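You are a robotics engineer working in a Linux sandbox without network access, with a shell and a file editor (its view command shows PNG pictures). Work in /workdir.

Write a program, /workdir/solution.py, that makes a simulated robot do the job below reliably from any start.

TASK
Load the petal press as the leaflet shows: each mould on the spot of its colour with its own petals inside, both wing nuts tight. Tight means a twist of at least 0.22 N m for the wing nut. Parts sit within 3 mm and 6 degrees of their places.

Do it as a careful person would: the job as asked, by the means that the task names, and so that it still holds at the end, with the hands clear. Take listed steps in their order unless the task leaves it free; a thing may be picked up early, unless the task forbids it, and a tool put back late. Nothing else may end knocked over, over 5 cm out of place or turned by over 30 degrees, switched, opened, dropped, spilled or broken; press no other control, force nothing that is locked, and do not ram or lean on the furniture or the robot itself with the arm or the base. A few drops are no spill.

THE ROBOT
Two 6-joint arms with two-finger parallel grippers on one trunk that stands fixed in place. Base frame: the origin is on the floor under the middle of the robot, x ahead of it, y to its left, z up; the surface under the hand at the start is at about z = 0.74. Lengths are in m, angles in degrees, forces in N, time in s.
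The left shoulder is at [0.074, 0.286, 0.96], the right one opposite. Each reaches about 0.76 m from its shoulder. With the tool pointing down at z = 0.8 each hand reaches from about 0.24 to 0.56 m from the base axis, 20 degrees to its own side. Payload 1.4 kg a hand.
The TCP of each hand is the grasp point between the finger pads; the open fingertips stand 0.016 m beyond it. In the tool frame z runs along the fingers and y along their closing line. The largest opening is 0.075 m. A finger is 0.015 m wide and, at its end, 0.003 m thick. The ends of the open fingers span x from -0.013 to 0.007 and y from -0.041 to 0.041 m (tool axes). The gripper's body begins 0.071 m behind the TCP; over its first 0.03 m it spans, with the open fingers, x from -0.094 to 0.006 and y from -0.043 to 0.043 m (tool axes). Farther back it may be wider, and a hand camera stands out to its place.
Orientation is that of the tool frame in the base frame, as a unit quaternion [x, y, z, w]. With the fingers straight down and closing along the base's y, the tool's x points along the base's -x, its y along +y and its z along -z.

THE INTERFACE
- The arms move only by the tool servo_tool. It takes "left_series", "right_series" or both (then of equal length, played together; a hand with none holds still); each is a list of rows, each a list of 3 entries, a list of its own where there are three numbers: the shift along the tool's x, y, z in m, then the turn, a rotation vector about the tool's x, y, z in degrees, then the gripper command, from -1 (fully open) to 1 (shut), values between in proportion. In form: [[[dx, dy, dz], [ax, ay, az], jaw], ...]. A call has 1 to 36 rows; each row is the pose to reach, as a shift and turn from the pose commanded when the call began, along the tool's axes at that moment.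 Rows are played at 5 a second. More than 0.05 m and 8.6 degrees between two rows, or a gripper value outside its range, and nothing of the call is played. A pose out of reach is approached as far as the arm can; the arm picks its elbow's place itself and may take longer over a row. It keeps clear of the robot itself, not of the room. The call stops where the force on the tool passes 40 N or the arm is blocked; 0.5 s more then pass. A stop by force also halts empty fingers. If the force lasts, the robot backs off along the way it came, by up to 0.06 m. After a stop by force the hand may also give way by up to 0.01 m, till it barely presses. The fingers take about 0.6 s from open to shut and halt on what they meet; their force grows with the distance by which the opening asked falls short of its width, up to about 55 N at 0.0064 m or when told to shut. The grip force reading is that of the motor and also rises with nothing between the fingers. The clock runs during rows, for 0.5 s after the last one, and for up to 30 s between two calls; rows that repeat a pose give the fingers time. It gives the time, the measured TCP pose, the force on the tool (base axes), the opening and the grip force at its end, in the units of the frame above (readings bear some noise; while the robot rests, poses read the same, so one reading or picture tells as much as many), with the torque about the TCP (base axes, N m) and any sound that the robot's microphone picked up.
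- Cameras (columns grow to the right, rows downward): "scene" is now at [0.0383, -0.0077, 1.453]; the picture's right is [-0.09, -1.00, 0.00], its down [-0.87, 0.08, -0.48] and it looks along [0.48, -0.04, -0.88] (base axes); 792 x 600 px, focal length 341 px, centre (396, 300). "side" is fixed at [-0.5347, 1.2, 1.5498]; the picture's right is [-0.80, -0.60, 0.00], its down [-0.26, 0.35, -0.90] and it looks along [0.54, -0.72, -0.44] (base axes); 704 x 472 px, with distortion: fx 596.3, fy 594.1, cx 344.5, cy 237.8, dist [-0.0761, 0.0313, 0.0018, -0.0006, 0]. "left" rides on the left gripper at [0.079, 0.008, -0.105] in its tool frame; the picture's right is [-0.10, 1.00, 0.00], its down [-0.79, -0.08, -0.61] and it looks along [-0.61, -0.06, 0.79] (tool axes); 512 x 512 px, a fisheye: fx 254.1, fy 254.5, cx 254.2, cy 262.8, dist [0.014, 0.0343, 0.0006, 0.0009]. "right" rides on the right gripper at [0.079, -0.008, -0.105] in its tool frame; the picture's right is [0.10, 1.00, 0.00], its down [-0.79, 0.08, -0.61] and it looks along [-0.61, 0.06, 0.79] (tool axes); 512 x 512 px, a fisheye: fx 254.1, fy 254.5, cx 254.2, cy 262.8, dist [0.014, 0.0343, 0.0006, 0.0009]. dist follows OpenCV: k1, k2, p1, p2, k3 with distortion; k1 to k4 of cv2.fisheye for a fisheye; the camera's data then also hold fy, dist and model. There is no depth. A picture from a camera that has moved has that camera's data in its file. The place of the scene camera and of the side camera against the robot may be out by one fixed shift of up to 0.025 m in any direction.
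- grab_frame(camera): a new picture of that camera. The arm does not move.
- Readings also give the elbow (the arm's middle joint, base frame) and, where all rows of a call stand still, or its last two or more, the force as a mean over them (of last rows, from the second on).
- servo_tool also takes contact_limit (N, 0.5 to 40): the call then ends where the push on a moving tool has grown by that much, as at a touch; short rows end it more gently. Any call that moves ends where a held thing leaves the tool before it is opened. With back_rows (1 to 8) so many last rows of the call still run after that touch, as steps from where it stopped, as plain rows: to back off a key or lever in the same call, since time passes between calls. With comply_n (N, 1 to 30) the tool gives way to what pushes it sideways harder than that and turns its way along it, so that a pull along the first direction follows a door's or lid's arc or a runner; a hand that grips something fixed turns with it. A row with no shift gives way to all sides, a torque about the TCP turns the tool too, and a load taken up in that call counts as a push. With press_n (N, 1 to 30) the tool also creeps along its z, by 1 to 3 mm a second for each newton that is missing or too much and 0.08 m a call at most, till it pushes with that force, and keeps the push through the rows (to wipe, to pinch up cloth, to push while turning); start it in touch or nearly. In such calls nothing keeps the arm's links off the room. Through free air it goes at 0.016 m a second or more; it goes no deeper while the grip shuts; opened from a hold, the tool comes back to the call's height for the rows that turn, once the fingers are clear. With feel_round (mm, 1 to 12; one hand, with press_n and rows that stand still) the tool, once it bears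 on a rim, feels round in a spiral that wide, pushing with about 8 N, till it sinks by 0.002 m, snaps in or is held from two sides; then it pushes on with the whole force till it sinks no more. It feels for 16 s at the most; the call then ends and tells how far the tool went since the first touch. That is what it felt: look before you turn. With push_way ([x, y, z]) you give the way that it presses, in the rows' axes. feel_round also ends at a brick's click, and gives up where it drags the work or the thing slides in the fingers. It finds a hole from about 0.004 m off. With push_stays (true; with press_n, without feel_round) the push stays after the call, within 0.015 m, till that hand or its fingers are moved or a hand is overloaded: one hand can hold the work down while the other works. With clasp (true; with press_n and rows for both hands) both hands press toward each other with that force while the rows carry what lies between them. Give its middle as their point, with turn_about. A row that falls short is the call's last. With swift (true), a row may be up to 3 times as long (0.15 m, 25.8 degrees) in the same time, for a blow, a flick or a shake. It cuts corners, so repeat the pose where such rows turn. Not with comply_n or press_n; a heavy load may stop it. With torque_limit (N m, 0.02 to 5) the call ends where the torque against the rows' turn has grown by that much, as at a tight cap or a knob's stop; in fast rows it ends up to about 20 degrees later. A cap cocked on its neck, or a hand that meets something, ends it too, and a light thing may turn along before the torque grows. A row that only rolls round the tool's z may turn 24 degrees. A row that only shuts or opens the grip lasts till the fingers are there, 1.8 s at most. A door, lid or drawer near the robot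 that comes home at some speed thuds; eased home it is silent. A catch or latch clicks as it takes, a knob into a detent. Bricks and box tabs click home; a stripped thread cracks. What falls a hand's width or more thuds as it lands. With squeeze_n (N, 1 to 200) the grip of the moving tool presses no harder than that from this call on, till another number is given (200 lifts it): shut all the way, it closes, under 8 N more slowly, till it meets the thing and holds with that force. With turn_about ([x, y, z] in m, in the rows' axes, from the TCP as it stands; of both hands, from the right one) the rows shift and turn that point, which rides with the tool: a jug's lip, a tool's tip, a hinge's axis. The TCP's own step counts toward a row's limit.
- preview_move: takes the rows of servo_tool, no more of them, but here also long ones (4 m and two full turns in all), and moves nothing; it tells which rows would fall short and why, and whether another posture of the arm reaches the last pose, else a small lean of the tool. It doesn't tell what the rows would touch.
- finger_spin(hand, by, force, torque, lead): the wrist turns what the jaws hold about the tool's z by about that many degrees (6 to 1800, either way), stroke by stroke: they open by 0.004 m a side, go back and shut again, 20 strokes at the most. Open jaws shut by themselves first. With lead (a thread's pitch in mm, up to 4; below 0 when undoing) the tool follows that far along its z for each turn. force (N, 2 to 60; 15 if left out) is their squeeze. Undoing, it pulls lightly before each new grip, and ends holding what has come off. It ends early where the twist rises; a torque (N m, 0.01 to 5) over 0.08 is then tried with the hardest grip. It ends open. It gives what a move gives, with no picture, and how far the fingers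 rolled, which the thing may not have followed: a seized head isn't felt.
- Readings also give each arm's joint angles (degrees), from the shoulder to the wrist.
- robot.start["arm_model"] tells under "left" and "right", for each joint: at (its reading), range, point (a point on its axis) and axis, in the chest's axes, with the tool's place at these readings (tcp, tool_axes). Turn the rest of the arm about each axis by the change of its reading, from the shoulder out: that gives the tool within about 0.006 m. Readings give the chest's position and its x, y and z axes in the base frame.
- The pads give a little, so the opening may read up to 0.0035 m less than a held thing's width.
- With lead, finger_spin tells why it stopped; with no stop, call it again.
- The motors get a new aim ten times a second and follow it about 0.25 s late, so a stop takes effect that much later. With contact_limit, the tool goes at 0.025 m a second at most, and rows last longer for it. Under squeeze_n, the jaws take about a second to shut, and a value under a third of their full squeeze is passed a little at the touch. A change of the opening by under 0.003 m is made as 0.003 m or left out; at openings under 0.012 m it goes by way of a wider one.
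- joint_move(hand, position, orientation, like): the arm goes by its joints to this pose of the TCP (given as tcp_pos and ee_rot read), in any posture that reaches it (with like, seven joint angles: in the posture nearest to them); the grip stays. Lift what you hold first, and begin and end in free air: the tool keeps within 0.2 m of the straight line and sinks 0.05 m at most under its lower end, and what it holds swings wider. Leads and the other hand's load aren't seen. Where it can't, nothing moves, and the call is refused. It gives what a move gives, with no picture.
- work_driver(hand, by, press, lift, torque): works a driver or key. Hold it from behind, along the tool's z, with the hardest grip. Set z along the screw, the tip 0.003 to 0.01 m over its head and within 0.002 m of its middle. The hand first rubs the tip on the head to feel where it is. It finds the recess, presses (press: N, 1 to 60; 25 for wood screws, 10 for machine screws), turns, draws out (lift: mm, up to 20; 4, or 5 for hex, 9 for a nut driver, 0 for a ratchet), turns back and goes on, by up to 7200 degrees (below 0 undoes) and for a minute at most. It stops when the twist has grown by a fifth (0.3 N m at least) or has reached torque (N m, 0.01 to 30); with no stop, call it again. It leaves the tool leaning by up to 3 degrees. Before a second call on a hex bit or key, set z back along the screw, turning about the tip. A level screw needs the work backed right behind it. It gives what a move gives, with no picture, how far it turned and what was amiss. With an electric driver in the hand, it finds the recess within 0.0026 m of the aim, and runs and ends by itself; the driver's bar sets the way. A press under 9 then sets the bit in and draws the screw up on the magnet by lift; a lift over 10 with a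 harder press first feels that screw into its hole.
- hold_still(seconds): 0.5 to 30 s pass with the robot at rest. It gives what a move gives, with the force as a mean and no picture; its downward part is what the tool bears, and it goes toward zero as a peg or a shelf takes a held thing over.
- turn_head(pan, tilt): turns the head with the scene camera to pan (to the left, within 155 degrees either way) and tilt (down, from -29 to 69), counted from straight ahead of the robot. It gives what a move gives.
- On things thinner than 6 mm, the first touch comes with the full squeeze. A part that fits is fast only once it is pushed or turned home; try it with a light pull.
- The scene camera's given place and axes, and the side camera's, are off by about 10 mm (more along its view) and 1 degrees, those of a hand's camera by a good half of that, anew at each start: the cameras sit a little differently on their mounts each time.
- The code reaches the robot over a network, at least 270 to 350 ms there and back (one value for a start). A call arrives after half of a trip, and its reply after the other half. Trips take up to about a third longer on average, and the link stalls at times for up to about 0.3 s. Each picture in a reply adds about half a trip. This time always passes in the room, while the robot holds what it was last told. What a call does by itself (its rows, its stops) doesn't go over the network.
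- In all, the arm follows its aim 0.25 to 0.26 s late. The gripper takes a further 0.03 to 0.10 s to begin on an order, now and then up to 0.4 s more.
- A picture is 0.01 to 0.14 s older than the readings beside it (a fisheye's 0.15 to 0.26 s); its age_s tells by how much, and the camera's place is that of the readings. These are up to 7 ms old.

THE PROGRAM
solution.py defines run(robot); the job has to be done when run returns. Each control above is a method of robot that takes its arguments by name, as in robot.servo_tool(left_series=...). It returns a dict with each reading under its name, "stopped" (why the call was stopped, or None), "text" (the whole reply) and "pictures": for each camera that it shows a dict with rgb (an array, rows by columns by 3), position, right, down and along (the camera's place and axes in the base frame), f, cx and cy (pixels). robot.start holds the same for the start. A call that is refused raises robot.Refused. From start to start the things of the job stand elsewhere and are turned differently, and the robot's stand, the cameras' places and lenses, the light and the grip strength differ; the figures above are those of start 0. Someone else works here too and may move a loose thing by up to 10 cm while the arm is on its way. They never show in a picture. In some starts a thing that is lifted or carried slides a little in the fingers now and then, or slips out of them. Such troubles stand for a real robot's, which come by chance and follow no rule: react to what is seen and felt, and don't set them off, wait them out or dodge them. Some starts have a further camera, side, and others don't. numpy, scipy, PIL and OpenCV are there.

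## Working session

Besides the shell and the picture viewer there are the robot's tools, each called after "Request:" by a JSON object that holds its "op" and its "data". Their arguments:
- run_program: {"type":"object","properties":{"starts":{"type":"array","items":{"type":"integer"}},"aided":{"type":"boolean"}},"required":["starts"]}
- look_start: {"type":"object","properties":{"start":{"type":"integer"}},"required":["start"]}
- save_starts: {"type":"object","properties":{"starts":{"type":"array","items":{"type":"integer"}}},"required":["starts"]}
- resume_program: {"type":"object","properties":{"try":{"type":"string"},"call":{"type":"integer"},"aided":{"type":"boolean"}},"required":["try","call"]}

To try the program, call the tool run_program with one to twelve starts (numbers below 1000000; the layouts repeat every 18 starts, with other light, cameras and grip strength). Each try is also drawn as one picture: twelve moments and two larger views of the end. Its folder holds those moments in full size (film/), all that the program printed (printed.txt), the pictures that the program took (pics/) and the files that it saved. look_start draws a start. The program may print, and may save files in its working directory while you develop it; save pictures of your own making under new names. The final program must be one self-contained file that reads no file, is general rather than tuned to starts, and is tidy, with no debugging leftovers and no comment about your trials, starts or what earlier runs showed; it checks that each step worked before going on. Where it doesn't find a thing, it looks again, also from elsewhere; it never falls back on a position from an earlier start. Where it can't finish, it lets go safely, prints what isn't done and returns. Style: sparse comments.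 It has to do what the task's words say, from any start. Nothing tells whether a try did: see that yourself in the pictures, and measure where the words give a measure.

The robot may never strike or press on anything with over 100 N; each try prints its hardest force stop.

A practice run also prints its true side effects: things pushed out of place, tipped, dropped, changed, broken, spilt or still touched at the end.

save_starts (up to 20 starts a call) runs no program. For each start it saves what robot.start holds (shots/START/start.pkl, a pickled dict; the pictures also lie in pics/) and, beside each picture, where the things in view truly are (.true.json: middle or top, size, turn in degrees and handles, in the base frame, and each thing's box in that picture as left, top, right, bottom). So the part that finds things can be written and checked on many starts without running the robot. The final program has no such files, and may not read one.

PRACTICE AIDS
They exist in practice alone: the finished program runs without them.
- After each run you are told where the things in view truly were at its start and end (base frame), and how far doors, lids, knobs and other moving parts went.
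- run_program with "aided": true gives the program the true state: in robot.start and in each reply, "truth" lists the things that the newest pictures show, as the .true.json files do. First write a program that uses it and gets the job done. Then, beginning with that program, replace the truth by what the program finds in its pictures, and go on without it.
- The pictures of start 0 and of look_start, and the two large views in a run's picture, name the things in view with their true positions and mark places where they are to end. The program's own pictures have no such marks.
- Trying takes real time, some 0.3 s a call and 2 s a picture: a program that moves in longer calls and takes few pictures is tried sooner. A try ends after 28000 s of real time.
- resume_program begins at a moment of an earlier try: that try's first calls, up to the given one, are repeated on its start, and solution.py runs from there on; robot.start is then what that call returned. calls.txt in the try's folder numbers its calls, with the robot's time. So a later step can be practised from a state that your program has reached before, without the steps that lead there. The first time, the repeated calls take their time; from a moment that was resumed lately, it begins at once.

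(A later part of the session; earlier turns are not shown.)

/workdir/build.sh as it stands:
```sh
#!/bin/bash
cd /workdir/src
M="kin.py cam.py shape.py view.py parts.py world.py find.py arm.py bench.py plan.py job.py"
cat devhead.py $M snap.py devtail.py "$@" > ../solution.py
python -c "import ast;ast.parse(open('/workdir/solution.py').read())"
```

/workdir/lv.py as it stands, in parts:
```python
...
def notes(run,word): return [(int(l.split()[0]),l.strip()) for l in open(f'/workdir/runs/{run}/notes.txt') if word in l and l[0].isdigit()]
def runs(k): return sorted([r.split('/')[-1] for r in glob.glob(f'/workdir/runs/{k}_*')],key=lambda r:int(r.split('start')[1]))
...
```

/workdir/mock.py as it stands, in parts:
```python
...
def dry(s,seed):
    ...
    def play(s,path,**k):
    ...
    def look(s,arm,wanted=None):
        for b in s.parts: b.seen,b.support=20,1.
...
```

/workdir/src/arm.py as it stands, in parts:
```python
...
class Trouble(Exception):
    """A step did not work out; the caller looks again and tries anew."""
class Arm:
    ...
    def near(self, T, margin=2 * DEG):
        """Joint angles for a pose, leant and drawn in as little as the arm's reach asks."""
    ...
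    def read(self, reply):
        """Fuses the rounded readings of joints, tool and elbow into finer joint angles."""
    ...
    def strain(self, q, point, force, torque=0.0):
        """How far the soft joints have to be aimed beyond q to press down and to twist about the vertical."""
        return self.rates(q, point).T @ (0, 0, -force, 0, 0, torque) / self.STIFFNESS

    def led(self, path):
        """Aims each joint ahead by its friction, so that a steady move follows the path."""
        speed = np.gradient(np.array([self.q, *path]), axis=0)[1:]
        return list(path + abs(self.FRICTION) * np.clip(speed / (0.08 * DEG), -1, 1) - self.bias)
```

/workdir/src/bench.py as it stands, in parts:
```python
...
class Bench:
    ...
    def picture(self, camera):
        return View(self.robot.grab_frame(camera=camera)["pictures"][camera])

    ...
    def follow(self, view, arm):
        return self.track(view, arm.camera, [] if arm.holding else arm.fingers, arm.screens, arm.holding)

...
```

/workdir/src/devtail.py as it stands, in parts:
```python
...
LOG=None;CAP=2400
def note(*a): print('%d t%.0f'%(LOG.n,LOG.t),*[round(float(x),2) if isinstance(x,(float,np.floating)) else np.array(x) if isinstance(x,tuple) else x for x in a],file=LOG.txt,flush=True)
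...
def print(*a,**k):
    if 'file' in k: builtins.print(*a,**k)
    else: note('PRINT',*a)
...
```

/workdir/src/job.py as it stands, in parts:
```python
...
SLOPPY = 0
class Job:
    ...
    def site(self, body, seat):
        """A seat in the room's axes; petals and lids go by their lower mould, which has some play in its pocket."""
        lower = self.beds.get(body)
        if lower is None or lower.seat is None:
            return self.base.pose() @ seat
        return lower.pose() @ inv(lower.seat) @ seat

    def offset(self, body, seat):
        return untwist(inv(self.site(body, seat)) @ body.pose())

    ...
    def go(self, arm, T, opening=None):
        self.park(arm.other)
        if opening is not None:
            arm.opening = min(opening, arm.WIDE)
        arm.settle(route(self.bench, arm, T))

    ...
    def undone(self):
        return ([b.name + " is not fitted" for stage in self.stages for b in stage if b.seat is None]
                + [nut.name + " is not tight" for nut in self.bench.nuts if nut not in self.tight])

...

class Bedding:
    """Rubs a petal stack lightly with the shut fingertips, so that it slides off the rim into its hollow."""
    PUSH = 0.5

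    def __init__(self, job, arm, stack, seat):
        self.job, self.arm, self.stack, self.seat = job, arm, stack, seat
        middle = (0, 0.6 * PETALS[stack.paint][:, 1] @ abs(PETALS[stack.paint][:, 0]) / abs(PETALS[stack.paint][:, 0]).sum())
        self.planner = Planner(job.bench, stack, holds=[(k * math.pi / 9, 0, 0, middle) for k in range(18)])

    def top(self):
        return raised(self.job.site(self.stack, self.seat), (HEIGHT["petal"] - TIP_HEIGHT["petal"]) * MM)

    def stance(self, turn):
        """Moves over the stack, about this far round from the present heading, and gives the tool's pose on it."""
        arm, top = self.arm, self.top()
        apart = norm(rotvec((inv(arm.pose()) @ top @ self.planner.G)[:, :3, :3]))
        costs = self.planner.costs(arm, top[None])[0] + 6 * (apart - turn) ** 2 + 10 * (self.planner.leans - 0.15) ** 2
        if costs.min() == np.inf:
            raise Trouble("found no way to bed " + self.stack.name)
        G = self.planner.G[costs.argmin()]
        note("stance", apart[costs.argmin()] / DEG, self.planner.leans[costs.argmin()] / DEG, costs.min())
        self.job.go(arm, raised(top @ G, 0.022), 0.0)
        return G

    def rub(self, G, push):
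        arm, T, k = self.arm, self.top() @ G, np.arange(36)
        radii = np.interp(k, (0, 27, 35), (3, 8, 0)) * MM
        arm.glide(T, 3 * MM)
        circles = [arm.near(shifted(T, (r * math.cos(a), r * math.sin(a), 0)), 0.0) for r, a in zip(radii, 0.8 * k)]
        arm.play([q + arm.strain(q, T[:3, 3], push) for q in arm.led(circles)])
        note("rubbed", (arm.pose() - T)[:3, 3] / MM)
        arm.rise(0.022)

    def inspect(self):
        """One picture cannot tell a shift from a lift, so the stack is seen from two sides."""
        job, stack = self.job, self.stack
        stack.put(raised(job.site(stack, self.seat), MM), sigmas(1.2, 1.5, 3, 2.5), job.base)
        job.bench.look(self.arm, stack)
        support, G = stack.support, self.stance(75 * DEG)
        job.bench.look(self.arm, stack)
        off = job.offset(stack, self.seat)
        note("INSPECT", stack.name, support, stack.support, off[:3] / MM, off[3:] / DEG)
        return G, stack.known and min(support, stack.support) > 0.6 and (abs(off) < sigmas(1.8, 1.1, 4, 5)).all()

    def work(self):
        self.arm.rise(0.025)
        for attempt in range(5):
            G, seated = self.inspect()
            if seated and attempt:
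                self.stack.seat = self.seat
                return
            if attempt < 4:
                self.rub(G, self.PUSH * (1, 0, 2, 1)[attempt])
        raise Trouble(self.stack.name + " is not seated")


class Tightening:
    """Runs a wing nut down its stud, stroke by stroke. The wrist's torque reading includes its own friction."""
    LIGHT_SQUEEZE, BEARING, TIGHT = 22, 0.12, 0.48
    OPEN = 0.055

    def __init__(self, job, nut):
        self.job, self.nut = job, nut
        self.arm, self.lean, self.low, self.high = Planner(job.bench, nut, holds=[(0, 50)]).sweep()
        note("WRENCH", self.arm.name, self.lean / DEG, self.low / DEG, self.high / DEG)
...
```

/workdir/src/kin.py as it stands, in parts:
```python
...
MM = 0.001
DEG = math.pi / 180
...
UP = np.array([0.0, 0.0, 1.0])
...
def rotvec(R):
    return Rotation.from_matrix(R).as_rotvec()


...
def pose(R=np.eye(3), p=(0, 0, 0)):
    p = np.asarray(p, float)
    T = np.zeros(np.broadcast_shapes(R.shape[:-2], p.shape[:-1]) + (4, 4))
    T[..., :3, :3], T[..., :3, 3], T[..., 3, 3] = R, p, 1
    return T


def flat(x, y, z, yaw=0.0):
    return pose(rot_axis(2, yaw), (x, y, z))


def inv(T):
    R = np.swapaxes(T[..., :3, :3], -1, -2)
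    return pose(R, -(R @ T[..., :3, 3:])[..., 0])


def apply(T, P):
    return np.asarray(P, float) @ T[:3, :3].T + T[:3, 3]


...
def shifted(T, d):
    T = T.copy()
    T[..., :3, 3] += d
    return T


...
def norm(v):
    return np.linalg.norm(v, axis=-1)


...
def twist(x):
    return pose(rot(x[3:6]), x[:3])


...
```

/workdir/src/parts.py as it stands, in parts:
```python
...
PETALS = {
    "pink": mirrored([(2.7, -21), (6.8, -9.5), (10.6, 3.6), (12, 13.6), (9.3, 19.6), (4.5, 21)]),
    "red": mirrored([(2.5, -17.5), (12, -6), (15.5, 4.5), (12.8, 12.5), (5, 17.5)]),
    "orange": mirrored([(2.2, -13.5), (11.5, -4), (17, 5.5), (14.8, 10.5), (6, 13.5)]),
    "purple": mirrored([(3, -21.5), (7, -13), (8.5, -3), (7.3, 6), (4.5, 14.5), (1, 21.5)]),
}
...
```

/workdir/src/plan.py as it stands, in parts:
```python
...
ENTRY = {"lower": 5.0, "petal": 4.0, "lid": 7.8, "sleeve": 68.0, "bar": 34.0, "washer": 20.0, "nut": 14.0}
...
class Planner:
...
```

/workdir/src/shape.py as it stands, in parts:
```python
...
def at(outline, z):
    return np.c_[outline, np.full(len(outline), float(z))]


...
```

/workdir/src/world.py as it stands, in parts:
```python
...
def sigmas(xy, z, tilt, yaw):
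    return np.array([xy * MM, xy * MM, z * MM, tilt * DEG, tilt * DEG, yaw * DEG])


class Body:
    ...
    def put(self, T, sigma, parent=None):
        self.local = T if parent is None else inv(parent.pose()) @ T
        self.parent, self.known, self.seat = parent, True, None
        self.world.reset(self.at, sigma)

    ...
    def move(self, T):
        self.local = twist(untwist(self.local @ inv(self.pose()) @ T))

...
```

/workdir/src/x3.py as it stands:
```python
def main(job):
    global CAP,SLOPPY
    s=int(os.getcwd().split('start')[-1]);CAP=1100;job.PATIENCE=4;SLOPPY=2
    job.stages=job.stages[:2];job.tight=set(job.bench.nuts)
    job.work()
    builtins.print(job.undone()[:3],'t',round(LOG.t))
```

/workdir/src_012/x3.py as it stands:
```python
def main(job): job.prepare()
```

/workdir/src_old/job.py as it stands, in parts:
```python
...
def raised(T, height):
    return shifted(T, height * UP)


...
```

```bash
cd /workdir && python - <<'E'
import re
p='src/job.py';s=open(p).read()
a=s.index('class Bedding:');b=s.index('class Tightening:')
s=s[:a]+'''class Bedding:
    """Checks that a petal stack lies down in its hollow, and nudges it off the rim with the shut fingers if not."""

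    def __init__(self, job, arm, stack, seat):
        self.job, self.arm, self.stack, self.seat = job, arm, stack, seat

    def stance(self, spots, turn, way=(0, 0)):
        """Poses of the fingertips just over these spots of the mould, best about so far round from the present
        heading, and with their flat side facing along the way."""
        arm, top = self.arm, raised(self.job.site(self.stack, self.seat), (ENTRY["petal"] + 0.8) * MM)
        planner = Planner(self.job.bench, self.stack, holds=[(k * math.pi / 8, 0) for k in range(16)])
        poses = top @ pose(p=at(spots, 0))
        apart = norm(rotvec((inv(arm.pose()) @ top @ planner.G)[:, :3, :3]))
        costs = planner.costs(arm, poses).max(0) + (6 if turn else 0.3) * (apart - turn) ** 2
        costs -= 1.5 * abs(planner.G[:, :2, 1] @ way) ** 2
        if costs.min() == np.inf:
            raise Trouble("found no way to bed " + self.stack.name)
        note("stance", apart[costs.argmin()] / DEG, planner.leans[costs.argmin()] / DEG, planner.G[costs.argmin(), :2, 0] @ way, costs.min())
        return poses @ planner.G[costs.argmin()]

    def inspect(self):
        """One picture cannot tell a shift from a lift, so the stack is seen from two sides."""
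        job, stack = self.job, self.stack
        stack.put(raised(job.site(stack, self.seat), MM), sigmas(1.5, 1.5, 3, 2.5), job.base)
        job.bench.follow(job.bench.picture(self.arm.name), self.arm)
        support = stack.support
        job.go(self.arm, raised(self.stance([(0, 0)], 75 * DEG)[0], 0.025), 0.0)
        job.bench.look(self.arm, stack)
        off = job.offset(stack, self.seat)
        note("INSPECT", stack.name, support, stack.support, off[:3] / MM, off[3:] / DEG)
        level = off[2] / MM + norm(off[3:5]) / (3 * DEG) < 1.6
        return stack.known and min(support, stack.support) > 0.5 and level and (abs(off) < sigmas(2.5, 2, 4, 4)).all()

    def nudge(self, again):
        arm, off, outline = self.arm, self.job.offset(self.stack, self.seat), PETALS[self.stack.paint] * MM
        ways = np.array([(1, 0), (-1, 0), (0, 1), (0, -1)])
        need = ways @ (off[:2] / (1.5 * MM) + np.array([-off[4], off[3]]) / (4 * DEG)) * (1, 1, 1, 1.5)
        k = (need / (1 + 2 * again)).argmax()
        again[k] += 1
        way, reach = ways[k], outline @ ways[k]
        edge = outline[reach == reach.max()].mean(0)
        start, end = self.stance([edge + way * (14 * MM + max(way @ off[:2], 0)), edge - way * 1.5 * MM], 0, way)
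        self.job.go(arm, raised(start, 0.02), 0.0)
        arm.glide(start, 4 * MM)
        arm.glide(end, 3 * MM, start=start)
        note("nudged", way, (arm.pose() - end)[:3, 3] / MM)
        arm.glide(start, start=end)
        self.job.go(arm, raised(end, 0.025))

    def work(self):
        stack, again = self.stack, np.zeros(4)
        self.arm.rise(0.025)
        while not self.inspect():
            off = self.job.offset(stack, self.seat)
            if not stack.known or again.sum() > 4 or (abs(off) > sigmas(8, 8, 25, 14)).any():
                level = self.job.site(stack, self.seat) @ flat(*off[:2], ENTRY["petal"] * MM, off[5])
                if stack.known:
                    stack.put(level, sigmas(1.5, 0.2, 0.2, 3), self.job.base)
                raise Trouble(stack.name + " is not seated")
            self.nudge(again)
        stack.seat = self.seat


'''+s[b:]
open(p,'w').write(s)
E
python ed.py <<'E'
    def glide(self, T, step=6 * MM, press=0.0):
        """Straight up or down to a pose, with a push at the end if asked."""
        height = self.pose()[2, 3] - T[2, 3]
        heights = np.linspace(height, 0, int(abs(height) / step) + 3)[1:]
        path = self.led([self.near(raised(T, h), 0.0) for h in heights])
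        self.play(path + [path[-1] + self.strain(path[-1], T[:3, 3], f) for f in np.linspace(0, press, 2 + int(press))])

    def rise(self, height):
        self.glide(raised(self.pose(), height))
==>
    def line(self, T, back, step):
        return [self.near(shifted(T, s * back), 0.0) for s in np.linspace(1, 0, int(norm(back) / step) + 3)[1:]]

    def glide(self, T, step=6 * MM, press=0.0, start=None):
        """Straight down to a pose, or from a start; trembling keeps the joints from sticking. May end in a push."""
        path = self.line(T, (self.pose() - T)[2, 3] * UP if start is None else (start - T)[:3, 3], step)
        trembles = [2] * len(path) + [2, 1.75, 1.5, 1.25, 1, 0]
        path += [path[-1] + self.strain(path[-1], T[:3, 3], press * s) for s in (0.3, 0.6, 1, 1, 1, 1)]
        self.play([q - self.bias + a * (-1) ** i * self.FRICTION for i, (q, a) in enumerate(zip(path, trembles))])

    def rise(self, height):
        path = self.led(self.line(raised(self.pose(), height), -height * UP, 6 * MM))
        self.play(path + path[-1:])
--
"petal": [(1.5, 0)]
==>
"petal": [(2.5, 0)]
--
                return norm(off[:2]) < (0.9 + 0.2 * attempt + SLOPPY) * MM and abs(off[5]) < 2.5 * DEG
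==>
                sight = apply(inv(body.pose()), arm.camera.pose()[:3, 3])
                off[:3] -= sight / sight[2] * (off[2] - np.clip(off[2], entry - 1.5 * MM, entry))
                note("PECK", body.name, "slid", off[:3] / MM, off[3:] / DEG, body.local[:3, 3] / MM)
                return norm(off[:2]) < (0.9 + 0.2 * attempt + SLOPPY) * MM and abs(off[5]) < 2.5 * DEG
E
cat > an46.py <<'E'
"""an46.py 012 013: picks and pecks per kind"""
from lv import *
import collections
for k in sys.argv[1:]:
    C=collections.defaultdict(collections.Counter)
    for run in runs(k):
        tight=False
        for n,l in notes(run,''):
            w=l.split();tight|=w[2]=='WRENCH'
            if w[2]=='PLAN' or w[2]=='WRENCH': kind='turn' if tight else next(x for x in('lower','petal','lid','sleeve','bar','washer','nut') if x in w[3:6]);last=None
            if w[2] in('PLAN','pick','width'): C[kind][w[2]]+=1
            if w[2]=='PECK' and 'slid' not in w:
                a=l.split('[')[0].split()[-2]
                if a!=last: C[kind]['peck']+=1;C[kind]['inserts']+=a=='0';C[kind]['most']=max(C[kind]['most'],int(a)+1)
                last=a
    print(k,{a:dict(b) for a,b in C.items()})
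E
python an46.py 011 012 013; ./build.sh x3.py; python mock.py 1 q; python - <<'E'
import sys;sys.argv=['x']
from mock import *
import mock
OUT=mock.OUT=[]
cnt=[0]
def insp(s):
    cnt[0]+=1;g=np.random.default_rng(cnt[0])
    ok=i0(s);s.stack.move(s.stack.pose()@twist(g.normal(0,1,6)*sigmas(2,0,4,1)));return cnt[0]%4==0
i0=Bedding.inspect;Bedding.inspect=insp
dry(2,0)
for o in OUT:
    if o[0] in('stance','nudged'): print(o[0],*[np.round(x,1) for x in o[1:]],end='; ')
E
```

```text
011 {'sleeve': {'PLAN': 12, 'pick': 22, 'width': 12, 'peck': 14, 'inserts': 12, 'most': 2}, 'bar': {'PLAN': 6, 'pick': 9, 'width': 6, 'peck': 6, 'inserts': 6, 'most': 1}, 'washer': {'PLAN': 12, 'pick': 17, 'width': 12, 'peck': 14, 'inserts': 12, 'most': 2}, 'nut': {'PLAN': 16, 'pick': 30, 'width': 16, 'peck': 17, 'inserts': 12, 'most': 3}, 'turn': {'pick': 176, 'width': 108}}
012 {'lower': {'PLAN': 36, 'pick': 71, 'width': 35, 'peck': 41, 'inserts': 25, 'most': 8}, 'petal': {'PLAN': 44, 'pick': 86, 'width': 37, 'peck': 92, 'inserts': 28, 'most': 8}, 'lid': {'PLAN': 13, 'pick': 27, 'width': 13, 'peck': 14, 'inserts': 8, 'most': 3}, 'sleeve': {'PLAN': 4, 'pick': 5, 'width': 4, 'peck': 5, 'inserts': 4, 'most': 2}, 'bar': {'PLAN': 2, 'pick': 2, 'width': 2, 'peck': 2, 'inserts': 2, 'most': 1}, 'washer': {'PLAN': 4, 'pick': 7, 'width': 4, 'peck': 6, 'inserts': 4, 'most': 2}, 'nut': {'PLAN': 4, 'pick': 4, 'width': 4, 'peck': 8, 'inserts': 4, 'most': 2}, 'turn': {'pick': 120, 'width': 62}}
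013 {'lower': {'PLAN': 61, 'pick': 133, 'width': 57, 'peck': 67, 'inserts': 40, 'most': 6}, 'petal': {'PLAN': 48, 'pick': 103, 'width': 40, 'peck': 38, 'inserts': 36, 'most': 3}}
== 1 0 16 s {'rows': 4985, 'gap': (-3.5, 'teal lid')} [12, 12]
The press is loaded and tight.
== 2 0 24 s {'rows': 7592, 'gap': (1.6, 'sleeve 2')} [24, 13]
```

```bash
cd /workdir && cat > src/x2.py <<'E'
def main(job):
    global CAP,SLOPPY
    s=int(os.getcwd().split('start')[-1]);CAP=3100;job.PATIENCE=6;SLOPPY=1.2
    job.work()
    builtins.print(job.undone()[:3],'t',round(LOG.t))
    if s%3==1 and job.tight:
        CAP+=200
        for Tightening.TIGHT in(.8,1.2):
            note('RAMP',Tightening.TIGHT);Tightening(job,job.bench.nuts[1]).work()
E
./build.sh x2.py; rm -rf runs/00[2-8]_*/pics runs/01[0-2]_*/pics; df -h . | tail -1
```

```text
/dev/vda        252G   19G   63G  24% /
```

Request:
{"op": "run_program", "data": {"starts": [19,20,22,24,29,31,32,33,34,35], "aided": true}}

```text
start 19: the program ran to its end; ended at 2028 s after 851 calls; force stops 0; side effects: none; picture: runs/015_start19/film.png
truly, at the start (base frame, m): petal press base middle [0.41, -0.017, 0.782], turned 84.0 degrees; white lower mould middle [0.518, 0.297, 0.753], turned 25.0 degrees; cosmos petal stack middle [0.445, -0.267, 0.759], turned -87.0 degrees; white mould lid middle [0.318, 0.2, 0.747], turned 143.0 degrees; blue lower mould middle [0.319, 0.323, 0.753], turned 49.0 degrees; rose petal stack middle [0.452, -0.37, 0.759], turned -87.0 degrees; blue mould lid middle [0.428, 0.434, 0.747], turned 60.0 degrees; teal lower mould middle [0.441, 0.345, 0.753], turned 100.0 degrees; poppy petal stack middle [0.443, -0.215, 0.759], turned -87.0 degrees; teal mould lid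 middle [0.592, 0.425, 0.747], turned -62.0 degrees; yellow lower mould middle [0.429, 0.234, 0.753], turned -29.0 degrees; lily petal stack middle [0.448, -0.319, 0.759], turned -87.0 degrees; yellow mould lid middle [0.342, 0.447, 0.747], turned 24.0 degrees; clamp bar middle [0.307, -0.037, 0.747], turned 94.0 degrees; stop sleeve middle [0.495, 0.063, 0.757], turned 66.0 degrees; thick washer middle [0.325, -0.295, 0.743], turned -148.0 degrees
truly, at the end (base frame, m): petal press base middle [0.41, -0.016, 0.782], turned 84.0 degrees; white lower mould middle [0.403, -0.091, 0.769], turned 84.0 degrees; cosmos petal stack middle [0.403, -0.091, 0.771], turned 86.0 degrees; white mould lid middle [0.403, -0.091, 0.782], turned 84.0 degrees; blue lower mould middle [0.408, -0.041, 0.769], turned 84.0 degrees; rose petal stack middle [0.406, -0.04, 0.771], turned 84.0 degrees; blue mould lid middle [0.408, -0.042, 0.782], turned 85.0 degrees; teal lower mould middle [0.413, 0.008, 0.769], turned 84.0 degrees; poppy petal stack middle [0.411, 0.007, 0.771], turned 83.0 degrees; teal mould lid middle [0.413, 0.007, 0.782], turned 84.0 degrees; yellow lower mould middle [0.405, 0.071, 0.781], turned 175.0 degrees; lily petal stack middle [0.405, 0.079, 0.779], turned -107.0 degrees; yellow mould lid middle [0.407, 0.093, 0.778], turned -93.0 degrees; clamp bar middle [0.315, -0.026, 0.747], turned 95.0 degrees; stop sleeve middle [0.397, -0.14, 0.773], turned -14.0 degrees; thick washer middle [0.325, -0.295, 0.743], turned -148.0 degrees
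['clamp bar is not fitted', 'washer 1 is not fitted', 'washer 2 is not fitted'] t 2027
real 3407 cpu 95 calls 851

start 20: the program ran to its end; ended at 2891 s after 1135 calls; force stops 0; side effects: none; picture: runs/015_start20/film.png
truly, at the start (base frame, m): petal press base middle [0.561, -0.074, 0.782], turned -92.0 degrees; white lower mould middle [0.524, 0.377, 0.753], turned 151.0 degrees; cosmos petal stack middle [0.525, -0.351, 0.759], turned -75.0 degrees; white mould lid middle [0.418, 0.161, 0.747], turned -28.0 degrees; blue lower mould middle [0.565, 0.127, 0.753], turned -100.0 degrees; rose petal stack middle [0.554, -0.451, 0.759], turned -75.0 degrees; blue mould lid middle [0.408, 0.389, 0.747], turned -107.0 degrees; teal lower mould middle [0.667, 0.235, 0.753], turned 55.0 degrees; poppy petal stack middle [0.513, -0.301, 0.759], turned -75.0 degrees; teal mould lid middle [0.655, 0.367, 0.747], turned -28.0 degrees; yellow lower mould middle [0.565, 0.235, 0.753], turned -144.0 degrees; lily petal stack middle [0.539, -0.402, 0.759], turned -75.0 degrees; yellow mould lid middle [0.467, 0.243, 0.747], turned -69.0 degrees; clamp bar middle [0.465, -0.031, 0.747], turned -98.0 degrees; stop sleeve middle [0.389, -0.098, 0.757], turned 127.0 degrees; thick washer middle [0.481, -0.219, 0.743], turned -59.0 degrees
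truly, at the end (base frame, m): petal press base middle [0.561, -0.074, 0.782], turned -91.0 degrees; white lower mould middle [0.563, 0.0, 0.769], turned -91.0 degrees; cosmos petal stack middle [0.563, -0.001, 0.771], turned -91.0 degrees; white mould lid middle [0.564, 0.0, 0.782], turned -91.0 degrees; blue lower mould middle [0.562, -0.05, 0.769], turned -91.0 degrees; rose petal stack middle [0.563, -0.049, 0.771], turned -91.0 degrees; blue mould lid middle [0.562, -0.049, 0.782], turned -91.0 degrees; teal lower mould middle [0.561, -0.099, 0.769], turned -91.0 degrees; poppy petal stack middle [0.563, -0.099, 0.771], turned -92.0 degrees; teal mould lid middle [0.561, -0.1, 0.782], turned -91.0 degrees; yellow lower mould middle [0.559, -0.148, 0.769], turned -92.0 degrees; lily petal stack middle [0.558, -0.147, 0.771], turned -91.0 degrees; yellow mould lid middle [0.559, -0.148, 0.782], turned -92.0 degrees; clamp bar middle [0.56, -0.074, 0.797], turned -91.0 degrees; stop sleeve middle [0.564, 0.051, 0.773], turned 140.0 degrees; thick washer middle [0.558, -0.197, 0.806], turned -33.0 degrees
[] t 2890
real 4466 cpu 130 calls 1135

start 22: the program ran to its end; ended at 2482 s after 927 calls; force stops 0; side effects: none; picture: runs/015_start22/film.png
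truly, at the start (base frame, m): petal press base middle [0.408, -0.109, 0.782], turned -89.0 degrees; white lower mould middle [0.491, 0.115, 0.753], turned -69.0 degrees; cosmos petal stack middle [0.34, -0.365, 0.759], turned -83.0 degrees; white mould lid middle [0.268, 0.258, 0.747], turned 170.0 degrees; blue lower mould middle [0.408, 0.106, 0.753], turned -97.0 degrees; rose petal stack middle [0.355, -0.468, 0.759], turned -83.0 degrees; blue mould lid middle [0.235, 0.359, 0.747], turned -22.0 degrees; teal lower mould middle [0.523, 0.258, 0.753], turned -117.0 degrees; poppy petal stack middle [0.335, -0.313, 0.759], turned -83.0 degrees; teal mould lid middle [0.292, 0.155, 0.747], turned 125.0 degrees; yellow lower mould middle [0.317, 0.353, 0.753], turned -44.0 degrees; lily petal stack middle [0.348, -0.416, 0.759], turned -83.0 degrees; yellow mould lid middle [0.416, 0.198, 0.747], turned 6.0 degrees; clamp bar middle [0.262, -0.126, 0.747], turned -92.0 degrees; stop sleeve middle [0.248, -0.502, 0.757], turned -48.0 degrees; thick washer middle [0.318, -0.178, 0.743], turned 46.0 degrees
truly, at the end (base frame, m): petal press base middle [0.408, -0.11, 0.782], turned -90.0 degrees; white lower mould middle [0.407, -0.036, 0.769], turned -90.0 degrees; cosmos petal stack middle [0.406, -0.036, 0.771], turned -90.0 degrees; white mould lid middle [0.407, -0.035, 0.782], turned -89.0 degrees; blue lower mould middle [0.408, -0.084, 0.769], turned -89.0 degrees; rose petal stack middle [0.41, -0.085, 0.771], turned -88.0 degrees; blue mould lid middle [0.409, -0.084, 0.782], turned -89.0 degrees; teal lower mould middle [0.409, -0.134, 0.769], turned -90.0 degrees; poppy petal stack middle [0.411, -0.134, 0.771], turned -90.0 degrees; teal mould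 lid middle [0.409, -0.134, 0.782], turned -90.0 degrees; yellow lower mould middle [0.408, -0.183, 0.769], turned -90.0 degrees; lily petal stack middle [0.409, -0.183, 0.771], turned -92.0 degrees; yellow mould lid middle [0.408, -0.183, 0.782], turned -89.0 degrees; clamp bar middle [0.407, -0.109, 0.797], turned -90.0 degrees; stop sleeve middle [0.407, 0.015, 0.773], turned 160.0 degrees; thick washer middle [0.407, 0.015, 0.806], turned 93.0 degrees
[] t 2397
real 4014 cpu 110 calls 927

start 24: the program ran to its end; ended at 2120 s after 829 calls; force stops 0; side effects: none; picture: runs/015_start24/film.png
truly, at the start (base frame, m): petal press base middle [0.5, -0.15, 0.782], turned -90.0 degrees; white lower mould middle [0.627, 0.232, 0.753], turned -93.0 degrees; cosmos petal stack middle [0.487, -0.392, 0.759], turned -97.0 degrees; white mould lid middle [0.37, 0.013, 0.747], turned 158.0 degrees; blue lower mould middle [0.473, 0.054, 0.753], turned 2.0 degrees; rose petal stack middle [0.476, -0.496, 0.759], turned -97.0 degrees; blue mould lid middle [0.529, 0.15, 0.747], turned -10.0 degrees; teal lower mould middle [0.51, 0.281, 0.753], turned 146.0 degrees; poppy petal stack middle [0.494, -0.341, 0.759], turned -97.0 degrees; teal mould lid middle [0.381, 0.094, 0.747], turned -88.0 degrees; yellow lower mould middle [0.344, 0.299, 0.753], turned -95.0 degrees; lily petal stack middle [0.481, -0.444, 0.759], turned -97.0 degrees; yellow mould lid middle [0.378, 0.194, 0.747], turned 179.0 degrees; clamp bar middle [0.368, -0.194, 0.747], turned -88.0 degrees; stop sleeve middle [0.533, -0.601, 0.757], turned 97.0 degrees; thick washer middle [0.37, -0.599, 0.743], turned -162.0 degrees
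truly, at the end (base frame, m): petal press base middle [0.5, -0.15, 0.782], turned -90.0 degrees; white lower mould middle [0.5, -0.075, 0.769], turned -90.0 degrees; cosmos petal stack middle [0.499, -0.075, 0.771], turned -90.0 degrees; white mould lid middle [0.5, -0.075, 0.782], turned -90.0 degrees; blue lower mould middle [0.499, -0.125, 0.769], turned -90.0 degrees; rose petal stack middle [0.501, -0.125, 0.771], turned -92.0 degrees; blue mould lid middle [0.499, -0.124, 0.782], turned -90.0 degrees; teal lower mould middle [0.5, -0.175, 0.769], turned -90.0 degrees; poppy petal stack middle [0.501, -0.175, 0.771], turned -90.0 degrees; teal mould lid middle [0.5, -0.174, 0.782], turned -90.0 degrees; yellow lower mould middle [0.5, -0.224, 0.769], turned -90.0 degrees; lily petal stack middle [0.501, -0.225, 0.771], turned -90.0 degrees; yellow mould lid middle [0.501, -0.224, 0.782], turned -89.0 degrees; clamp bar middle [0.499, -0.149, 0.797], turned -90.0 degrees; stop sleeve middle [0.5, -0.025, 0.773], turned 145.0 degrees; thick washer middle [0.499, -0.026, 0.806], turned -67.0 degrees
[] t 2120
real 3310 cpu 90 calls 829

start 29: the program ran to its end; ended at 2116 s after 794 calls; force stops 0; side effects: none; picture: runs/015_start29/film.png
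truly, at the start (base frame, m): petal press base middle [0.405, -0.031, 0.782], turned -96.0 degrees; white lower mould middle [0.521, 0.276, 0.753], turned -149.0 degrees; cosmos petal stack middle [0.37, -0.393, 0.759], turned -77.0 degrees; white mould lid middle [0.249, 0.153, 0.747], turned 20.0 degrees; blue lower mould middle [0.551, 0.177, 0.753], turned -3.0 degrees; rose petal stack middle [0.395, -0.494, 0.759], turned -77.0 degrees; blue mould lid middle [0.318, 0.321, 0.747], turned 176.0 degrees; teal lower mould middle [0.397, 0.341, 0.753], turned -75.0 degrees; poppy petal stack middle [0.36, -0.342, 0.759], turned -77.0 degrees; teal mould lid middle [0.259, 0.238, 0.747], turned -24.0 degrees; yellow lower mould middle [0.408, 0.157, 0.753], turned -89.0 degrees; lily petal stack middle [0.382, -0.444, 0.759], turned -77.0 degrees; yellow mould lid middle [0.235, 0.349, 0.747], turned -35.0 degrees; clamp bar middle [0.273, -0.163, 0.747], turned -87.0 degrees; stop sleeve middle [0.535, -0.442, 0.757], turned -77.0 degrees; thick washer middle [0.279, -0.397, 0.743], turned -110.0 degrees
truly, at the end (base frame, m): petal press base middle [0.405, -0.031, 0.782], turned -96.0 degrees; white lower mould middle [0.413, 0.043, 0.769], turned -97.0 degrees; cosmos petal stack middle [0.413, 0.044, 0.771], turned -97.0 degrees; white mould lid middle [0.413, 0.044, 0.782], turned -97.0 degrees; blue lower mould middle [0.408, -0.007, 0.769], turned -96.0 degrees; rose petal stack middle [0.41, -0.006, 0.771], turned -96.0 degrees; blue mould lid middle [0.408, -0.007, 0.782], turned -96.0 degrees; teal lower mould middle [0.403, -0.055, 0.769], turned -97.0 degrees; poppy petal stack middle [0.405, -0.055, 0.771], turned -95.0 degrees; teal mould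 lid middle [0.403, -0.055, 0.782], turned -96.0 degrees; yellow lower mould middle [0.397, -0.105, 0.769], turned -96.0 degrees; lily petal stack middle [0.398, -0.105, 0.771], turned -97.0 degrees; yellow mould lid middle [0.396, -0.104, 0.782], turned -96.0 degrees; clamp bar middle [0.405, -0.03, 0.797], turned -96.0 degrees; stop sleeve middle [0.419, 0.092, 0.773], turned -159.0 degrees; thick washer middle [0.392, -0.155, 0.806], turned -72.0 degrees
[] t 2115
real 3367 cpu 105 calls 794

start 31: the program ran to its end; ended at 1445 s after 549 calls; force stops 0; side effects: none; picture: runs/015_start31/film.png
truly, at the start (base frame, m): petal press base middle [0.496, 0.042, 0.782], turned -94.0 degrees; white lower mould middle [0.51, 0.45, 0.753], turned 93.0 degrees; cosmos petal stack middle [0.486, -0.213, 0.759], turned -89.0 degrees; white mould lid middle [0.365, 0.258, 0.747], turned -98.0 degrees; blue lower mould middle [0.513, 0.246, 0.753], turned 13.0 degrees; rose petal stack middle [0.489, -0.317, 0.759], turned -89.0 degrees; blue mould lid middle [0.373, 0.494, 0.747], turned -113.0 degrees; teal lower mould middle [0.595, 0.339, 0.753], turned 180.0 degrees; poppy petal stack middle [0.486, -0.161, 0.759], turned -89.0 degrees; teal mould lid middle [0.349, 0.393, 0.747], turned 89.0 degrees; yellow lower mould middle [0.49, 0.334, 0.753], turned -15.0 degrees; lily petal stack middle [0.487, -0.265, 0.759], turned -89.0 degrees; yellow mould lid middle [0.607, 0.459, 0.747], turned 35.0 degrees; clamp bar middle [0.403, 0.053, 0.747], turned 89.0 degrees; stop sleeve middle [0.418, -0.116, 0.757], turned 179.0 degrees; thick washer middle [0.359, -0.22, 0.743], turned -74.0 degrees
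truly, at the end (base frame, m): petal press base middle [0.496, 0.042, 0.782], turned -94.0 degrees; white lower mould middle [0.5, 0.117, 0.769], turned -94.0 degrees; cosmos petal stack middle [0.499, 0.117, 0.771], turned -94.0 degrees; white mould lid middle [0.5, 0.117, 0.782], turned -94.0 degrees; blue lower mould middle [0.498, 0.067, 0.769], turned -94.0 degrees; rose petal stack middle [0.5, 0.066, 0.771], turned -97.0 degrees; blue mould lid middle [0.498, 0.067, 0.782], turned -94.0 degrees; teal lower mould middle [0.494, 0.017, 0.769], turned -94.0 degrees; poppy petal stack middle [0.495, 0.018, 0.771], turned -95.0 degrees; teal mould lid middle [0.494, 0.017, 0.782], turned -94.0 degrees; yellow lower mould middle [0.49, -0.032, 0.769], turned -94.0 degrees; lily petal stack middle [0.49, -0.033, 0.771], turned -94.0 degrees; yellow mould lid middle [0.49, -0.033, 0.782], turned -94.0 degrees; clamp bar middle [0.403, 0.053, 0.747], turned 89.0 degrees; stop sleeve middle [0.418, -0.116, 0.757], turned 179.0 degrees; thick washer middle [0.359, -0.22, 0.743], turned -74.0 degrees
['sleeve 1 is not fitted', 'sleeve 2 is not fitted', 'clamp bar is not fitted'] t 1445
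real 1845 cpu 77 calls 549

start 32: the program ran to its end; ended at 2244 s after 860 calls; force stops 0; side effects: none; picture: runs/015_start32/film.png
truly, at the start (base frame, m): petal press base middle [0.507, -0.006, 0.782], turned -89.0 degrees; white lower mould middle [0.344, 0.453, 0.753], turned -21.0 degrees; cosmos petal stack middle [0.497, -0.285, 0.759], turned -99.0 degrees; white mould lid middle [0.337, 0.249, 0.747], turned 89.0 degrees; blue lower mould middle [0.419, 0.184, 0.753], turned 93.0 degrees; rose petal stack middle [0.483, -0.388, 0.759], turned -99.0 degrees; blue mould lid middle [0.477, 0.403, 0.747], turned -155.0 degrees; teal lower mould middle [0.609, 0.317, 0.753], turned -102.0 degrees; poppy petal stack middle [0.507, -0.234, 0.759], turned -99.0 degrees; teal mould lid middle [0.619, 0.404, 0.747], turned -159.0 degrees; yellow lower mould middle [0.475, 0.303, 0.753], turned 48.0 degrees; lily petal stack middle [0.49, -0.337, 0.759], turned -99.0 degrees; yellow mould lid middle [0.363, 0.358, 0.747], turned -173.0 degrees; clamp bar middle [0.409, -0.044, 0.747], turned 91.0 degrees; stop sleeve middle [0.659, -0.434, 0.757], turned 127.0 degrees; thick washer middle [0.349, -0.132, 0.743], turned 74.0 degrees
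truly, at the end (base frame, m): petal press base middle [0.507, -0.006, 0.782], turned -89.0 degrees; white lower mould middle [0.505, 0.068, 0.769], turned -89.0 degrees; cosmos petal stack middle [0.504, 0.067, 0.771], turned -89.0 degrees; white mould lid middle [0.505, 0.068, 0.782], turned -89.0 degrees; blue lower mould middle [0.507, 0.019, 0.769], turned -89.0 degrees; rose petal stack middle [0.507, 0.019, 0.771], turned -90.0 degrees; blue mould lid middle [0.507, 0.019, 0.782], turned -89.0 degrees; teal lower mould middle [0.508, -0.03, 0.769], turned -89.0 degrees; poppy petal stack middle [0.51, -0.029, 0.771], turned -88.0 degrees; teal mould lid middle [0.508, -0.03, 0.782], turned -89.0 degrees; yellow lower mould middle [0.508, -0.08, 0.769], turned -88.0 degrees; lily petal stack middle [0.508, -0.081, 0.771], turned -89.0 degrees; yellow mould lid middle [0.508, -0.081, 0.782], turned -88.0 degrees; clamp bar middle [0.507, -0.006, 0.797], turned 91.0 degrees; stop sleeve middle [0.504, 0.118, 0.773], turned 155.0 degrees; thick washer middle [0.505, 0.118, 0.806], turned -97.0 degrees
[] t 2244
real 3473 cpu 104 calls 860

start 33: the program ran to its end; ended at 1991 s after 754 calls; force stops 0; side effects: none; picture: runs/015_start33/film.png
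truly, at the start (base frame, m): petal press base middle [0.417, -0.168, 0.782], turned -92.0 degrees; white lower mould middle [0.459, 0.038, 0.753], turned -120.0 degrees; cosmos petal stack middle [0.499, -0.47, 0.759], turned -113.0 degrees; white mould lid middle [0.383, 0.137, 0.747], turned -109.0 degrees; blue lower mould middle [0.279, -0.164, 0.753], turned 167.0 degrees; rose petal stack middle [0.459, -0.567, 0.759], turned -113.0 degrees; blue mould lid middle [0.41, 0.268, 0.747], turned -82.0 degrees; teal lower mould middle [0.581, 0.125, 0.753], turned -79.0 degrees; poppy petal stack middle [0.52, -0.423, 0.759], turned -113.0 degrees; teal mould lid middle [0.325, 0.299, 0.747], turned -29.0 degrees; yellow lower mould middle [0.546, 0.248, 0.753], turned 143.0 degrees; lily petal stack middle [0.479, -0.518, 0.759], turned -113.0 degrees; yellow mould lid middle [0.383, 0.03, 0.747], turned 2.0 degrees; clamp bar middle [0.335, -0.17, 0.747], turned -90.0 degrees; stop sleeve middle [0.359, -0.349, 0.757], turned -78.0 degrees; thick washer middle [0.309, -0.479, 0.743], turned 179.0 degrees
truly, at the end (base frame, m): petal press base middle [0.417, -0.169, 0.782], turned -92.0 degrees; white lower mould middle [0.419, -0.095, 0.769], turned -92.0 degrees; cosmos petal stack middle [0.42, -0.094, 0.771], turned -93.0 degrees; white mould lid middle [0.419, -0.094, 0.782], turned -92.0 degrees; blue lower mould middle [0.418, -0.144, 0.769], turned -92.0 degrees; rose petal stack middle [0.419, -0.143, 0.771], turned -94.0 degrees; blue mould lid middle [0.417, -0.144, 0.782], turned -93.0 degrees; teal lower mould middle [0.417, -0.193, 0.769], turned -92.0 degrees; poppy petal stack middle [0.419, -0.193, 0.771], turned -91.0 degrees; teal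 mould lid middle [0.417, -0.193, 0.782], turned -92.0 degrees; yellow lower mould middle [0.414, -0.243, 0.769], turned -92.0 degrees; lily petal stack middle [0.415, -0.244, 0.771], turned -92.0 degrees; yellow mould lid middle [0.414, -0.243, 0.782], turned -92.0 degrees; clamp bar middle [0.417, -0.169, 0.797], turned -92.0 degrees; stop sleeve middle [0.413, -0.292, 0.773], turned 10.0 degrees; thick washer middle [0.413, -0.293, 0.806], turned -92.0 degrees
[] t 1990
real 3111 cpu 86 calls 754

start 34: the program ran to its end; ended at 2437 s after 940 calls; force stops 1, the hardest at 40 N; side effects: none; picture: runs/015_start34/film.png
truly, at the start (base frame, m): petal press base middle [0.488, -0.075, 0.782], turned -98.0 degrees; white lower mould middle [0.599, 0.379, 0.753], turned -163.0 degrees; cosmos petal stack middle [0.505, -0.324, 0.759], turned -90.0 degrees; white mould lid middle [0.607, 0.228, 0.747], turned -110.0 degrees; blue lower mould middle [0.436, 0.16, 0.753], turned -108.0 degrees; rose petal stack middle [0.507, -0.428, 0.759], turned -90.0 degrees; blue mould lid middle [0.356, 0.383, 0.747], turned -19.0 degrees; teal lower mould middle [0.516, 0.28, 0.753], turned 153.0 degrees; poppy petal stack middle [0.507, -0.272, 0.759], turned -90.0 degrees; teal mould lid middle [0.358, 0.165, 0.747], turned -82.0 degrees; yellow lower mould middle [0.434, 0.244, 0.753], turned 153.0 degrees; lily petal stack middle [0.506, -0.376, 0.759], turned -90.0 degrees; yellow mould lid middle [0.433, 0.344, 0.747], turned 84.0 degrees; clamp bar middle [0.374, -0.057, 0.747], turned 82.0 degrees; stop sleeve middle [0.524, -0.489, 0.757], turned 31.0 degrees; thick washer middle [0.413, -0.359, 0.743], turned -120.0 degrees
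truly, at the end (base frame, m): petal press base middle [0.488, -0.075, 0.782], turned -98.0 degrees; white lower mould middle [0.499, -0.002, 0.769], turned -98.0 degrees; cosmos petal stack middle [0.499, -0.003, 0.771], turned -98.0 degrees; white mould lid middle [0.499, -0.003, 0.782], turned -98.0 degrees; blue lower mould middle [0.492, -0.051, 0.769], turned -98.0 degrees; rose petal stack middle [0.493, -0.051, 0.771], turned -98.0 degrees; blue mould lid middle [0.493, -0.051, 0.782], turned -98.0 degrees; teal lower mould middle [0.485, -0.1, 0.769], turned -97.0 degrees; poppy petal stack middle [0.486, -0.1, 0.771], turned -97.0 degrees; teal mould lid middle [0.486, -0.1, 0.782], turned -97.0 degrees; yellow lower mould middle [0.479, -0.149, 0.769], turned -98.0 degrees; lily petal stack middle [0.48, -0.149, 0.771], turned -99.0 degrees; yellow mould lid middle [0.479, -0.148, 0.782], turned -98.0 degrees; clamp bar middle [0.488, -0.075, 0.797], turned 82.0 degrees; stop sleeve middle [0.506, 0.047, 0.773], turned 113.0 degrees; thick washer middle [0.471, -0.199, 0.806], turned 7.0 degrees
[] t 2346
real 3933 cpu 107 calls 940

start 35: the program ran to its end; ended at 2285 s after 890 calls; force stops 0; side effects: none; picture: runs/015_start35/film.png
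truly, at the start (base frame, m): petal press base middle [0.41, -0.184, 0.782], turned -91.0 degrees; white lower mould middle [0.339, 0.214, 0.753], turned 115.0 degrees; cosmos petal stack middle [0.416, -0.473, 0.759], turned -84.0 degrees; white mould lid middle [0.266, -0.006, 0.747], turned -91.0 degrees; blue lower mould middle [0.368, 0.054, 0.753], turned -95.0 degrees; rose petal stack middle [0.428, -0.576, 0.759], turned -84.0 degrees; blue mould lid middle [0.286, 0.298, 0.747], turned 113.0 degrees; teal lower mould middle [0.504, 0.191, 0.753], turned 11.0 degrees; poppy petal stack middle [0.412, -0.421, 0.759], turned -84.0 degrees; teal mould lid middle [0.256, 0.102, 0.747], turned -108.0 degrees; yellow lower mould middle [0.406, 0.127, 0.753], turned -166.0 degrees; lily petal stack middle [0.421, -0.525, 0.759], turned -84.0 degrees; yellow mould lid middle [0.529, 0.309, 0.747], turned 80.0 degrees; clamp bar middle [0.306, -0.195, 0.747], turned -81.0 degrees; stop sleeve middle [0.26, -0.383, 0.757], turned -50.0 degrees; thick washer middle [0.331, -0.019, 0.743], turned 85.0 degrees
truly, at the end (base frame, m): petal press base middle [0.41, -0.184, 0.782], turned -91.0 degrees; white lower mould middle [0.412, -0.109, 0.769], turned -91.0 degrees; cosmos petal stack middle [0.413, -0.109, 0.771], turned -93.0 degrees; white mould lid middle [0.412, -0.109, 0.782], turned -91.0 degrees; blue lower mould middle [0.41, -0.159, 0.769], turned -91.0 degrees; rose petal stack middle [0.412, -0.158, 0.771], turned -91.0 degrees; blue mould lid middle [0.41, -0.159, 0.782], turned -91.0 degrees; teal lower mould middle [0.409, -0.208, 0.769], turned -91.0 degrees; poppy petal stack middle [0.41, -0.208, 0.771], turned -91.0 degrees; teal mould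 lid middle [0.409, -0.208, 0.782], turned -91.0 degrees; yellow lower mould middle [0.409, -0.257, 0.769], turned -91.0 degrees; lily petal stack middle [0.409, -0.258, 0.771], turned -91.0 degrees; yellow mould lid middle [0.409, -0.257, 0.782], turned -91.0 degrees; clamp bar middle [0.41, -0.183, 0.797], turned -91.0 degrees; stop sleeve middle [0.413, -0.06, 0.773], turned 142.0 degrees; thick washer middle [0.407, -0.307, 0.806], turned -99.0 degrees
[] t 2284
real 3587 cpu 103 calls 890
```

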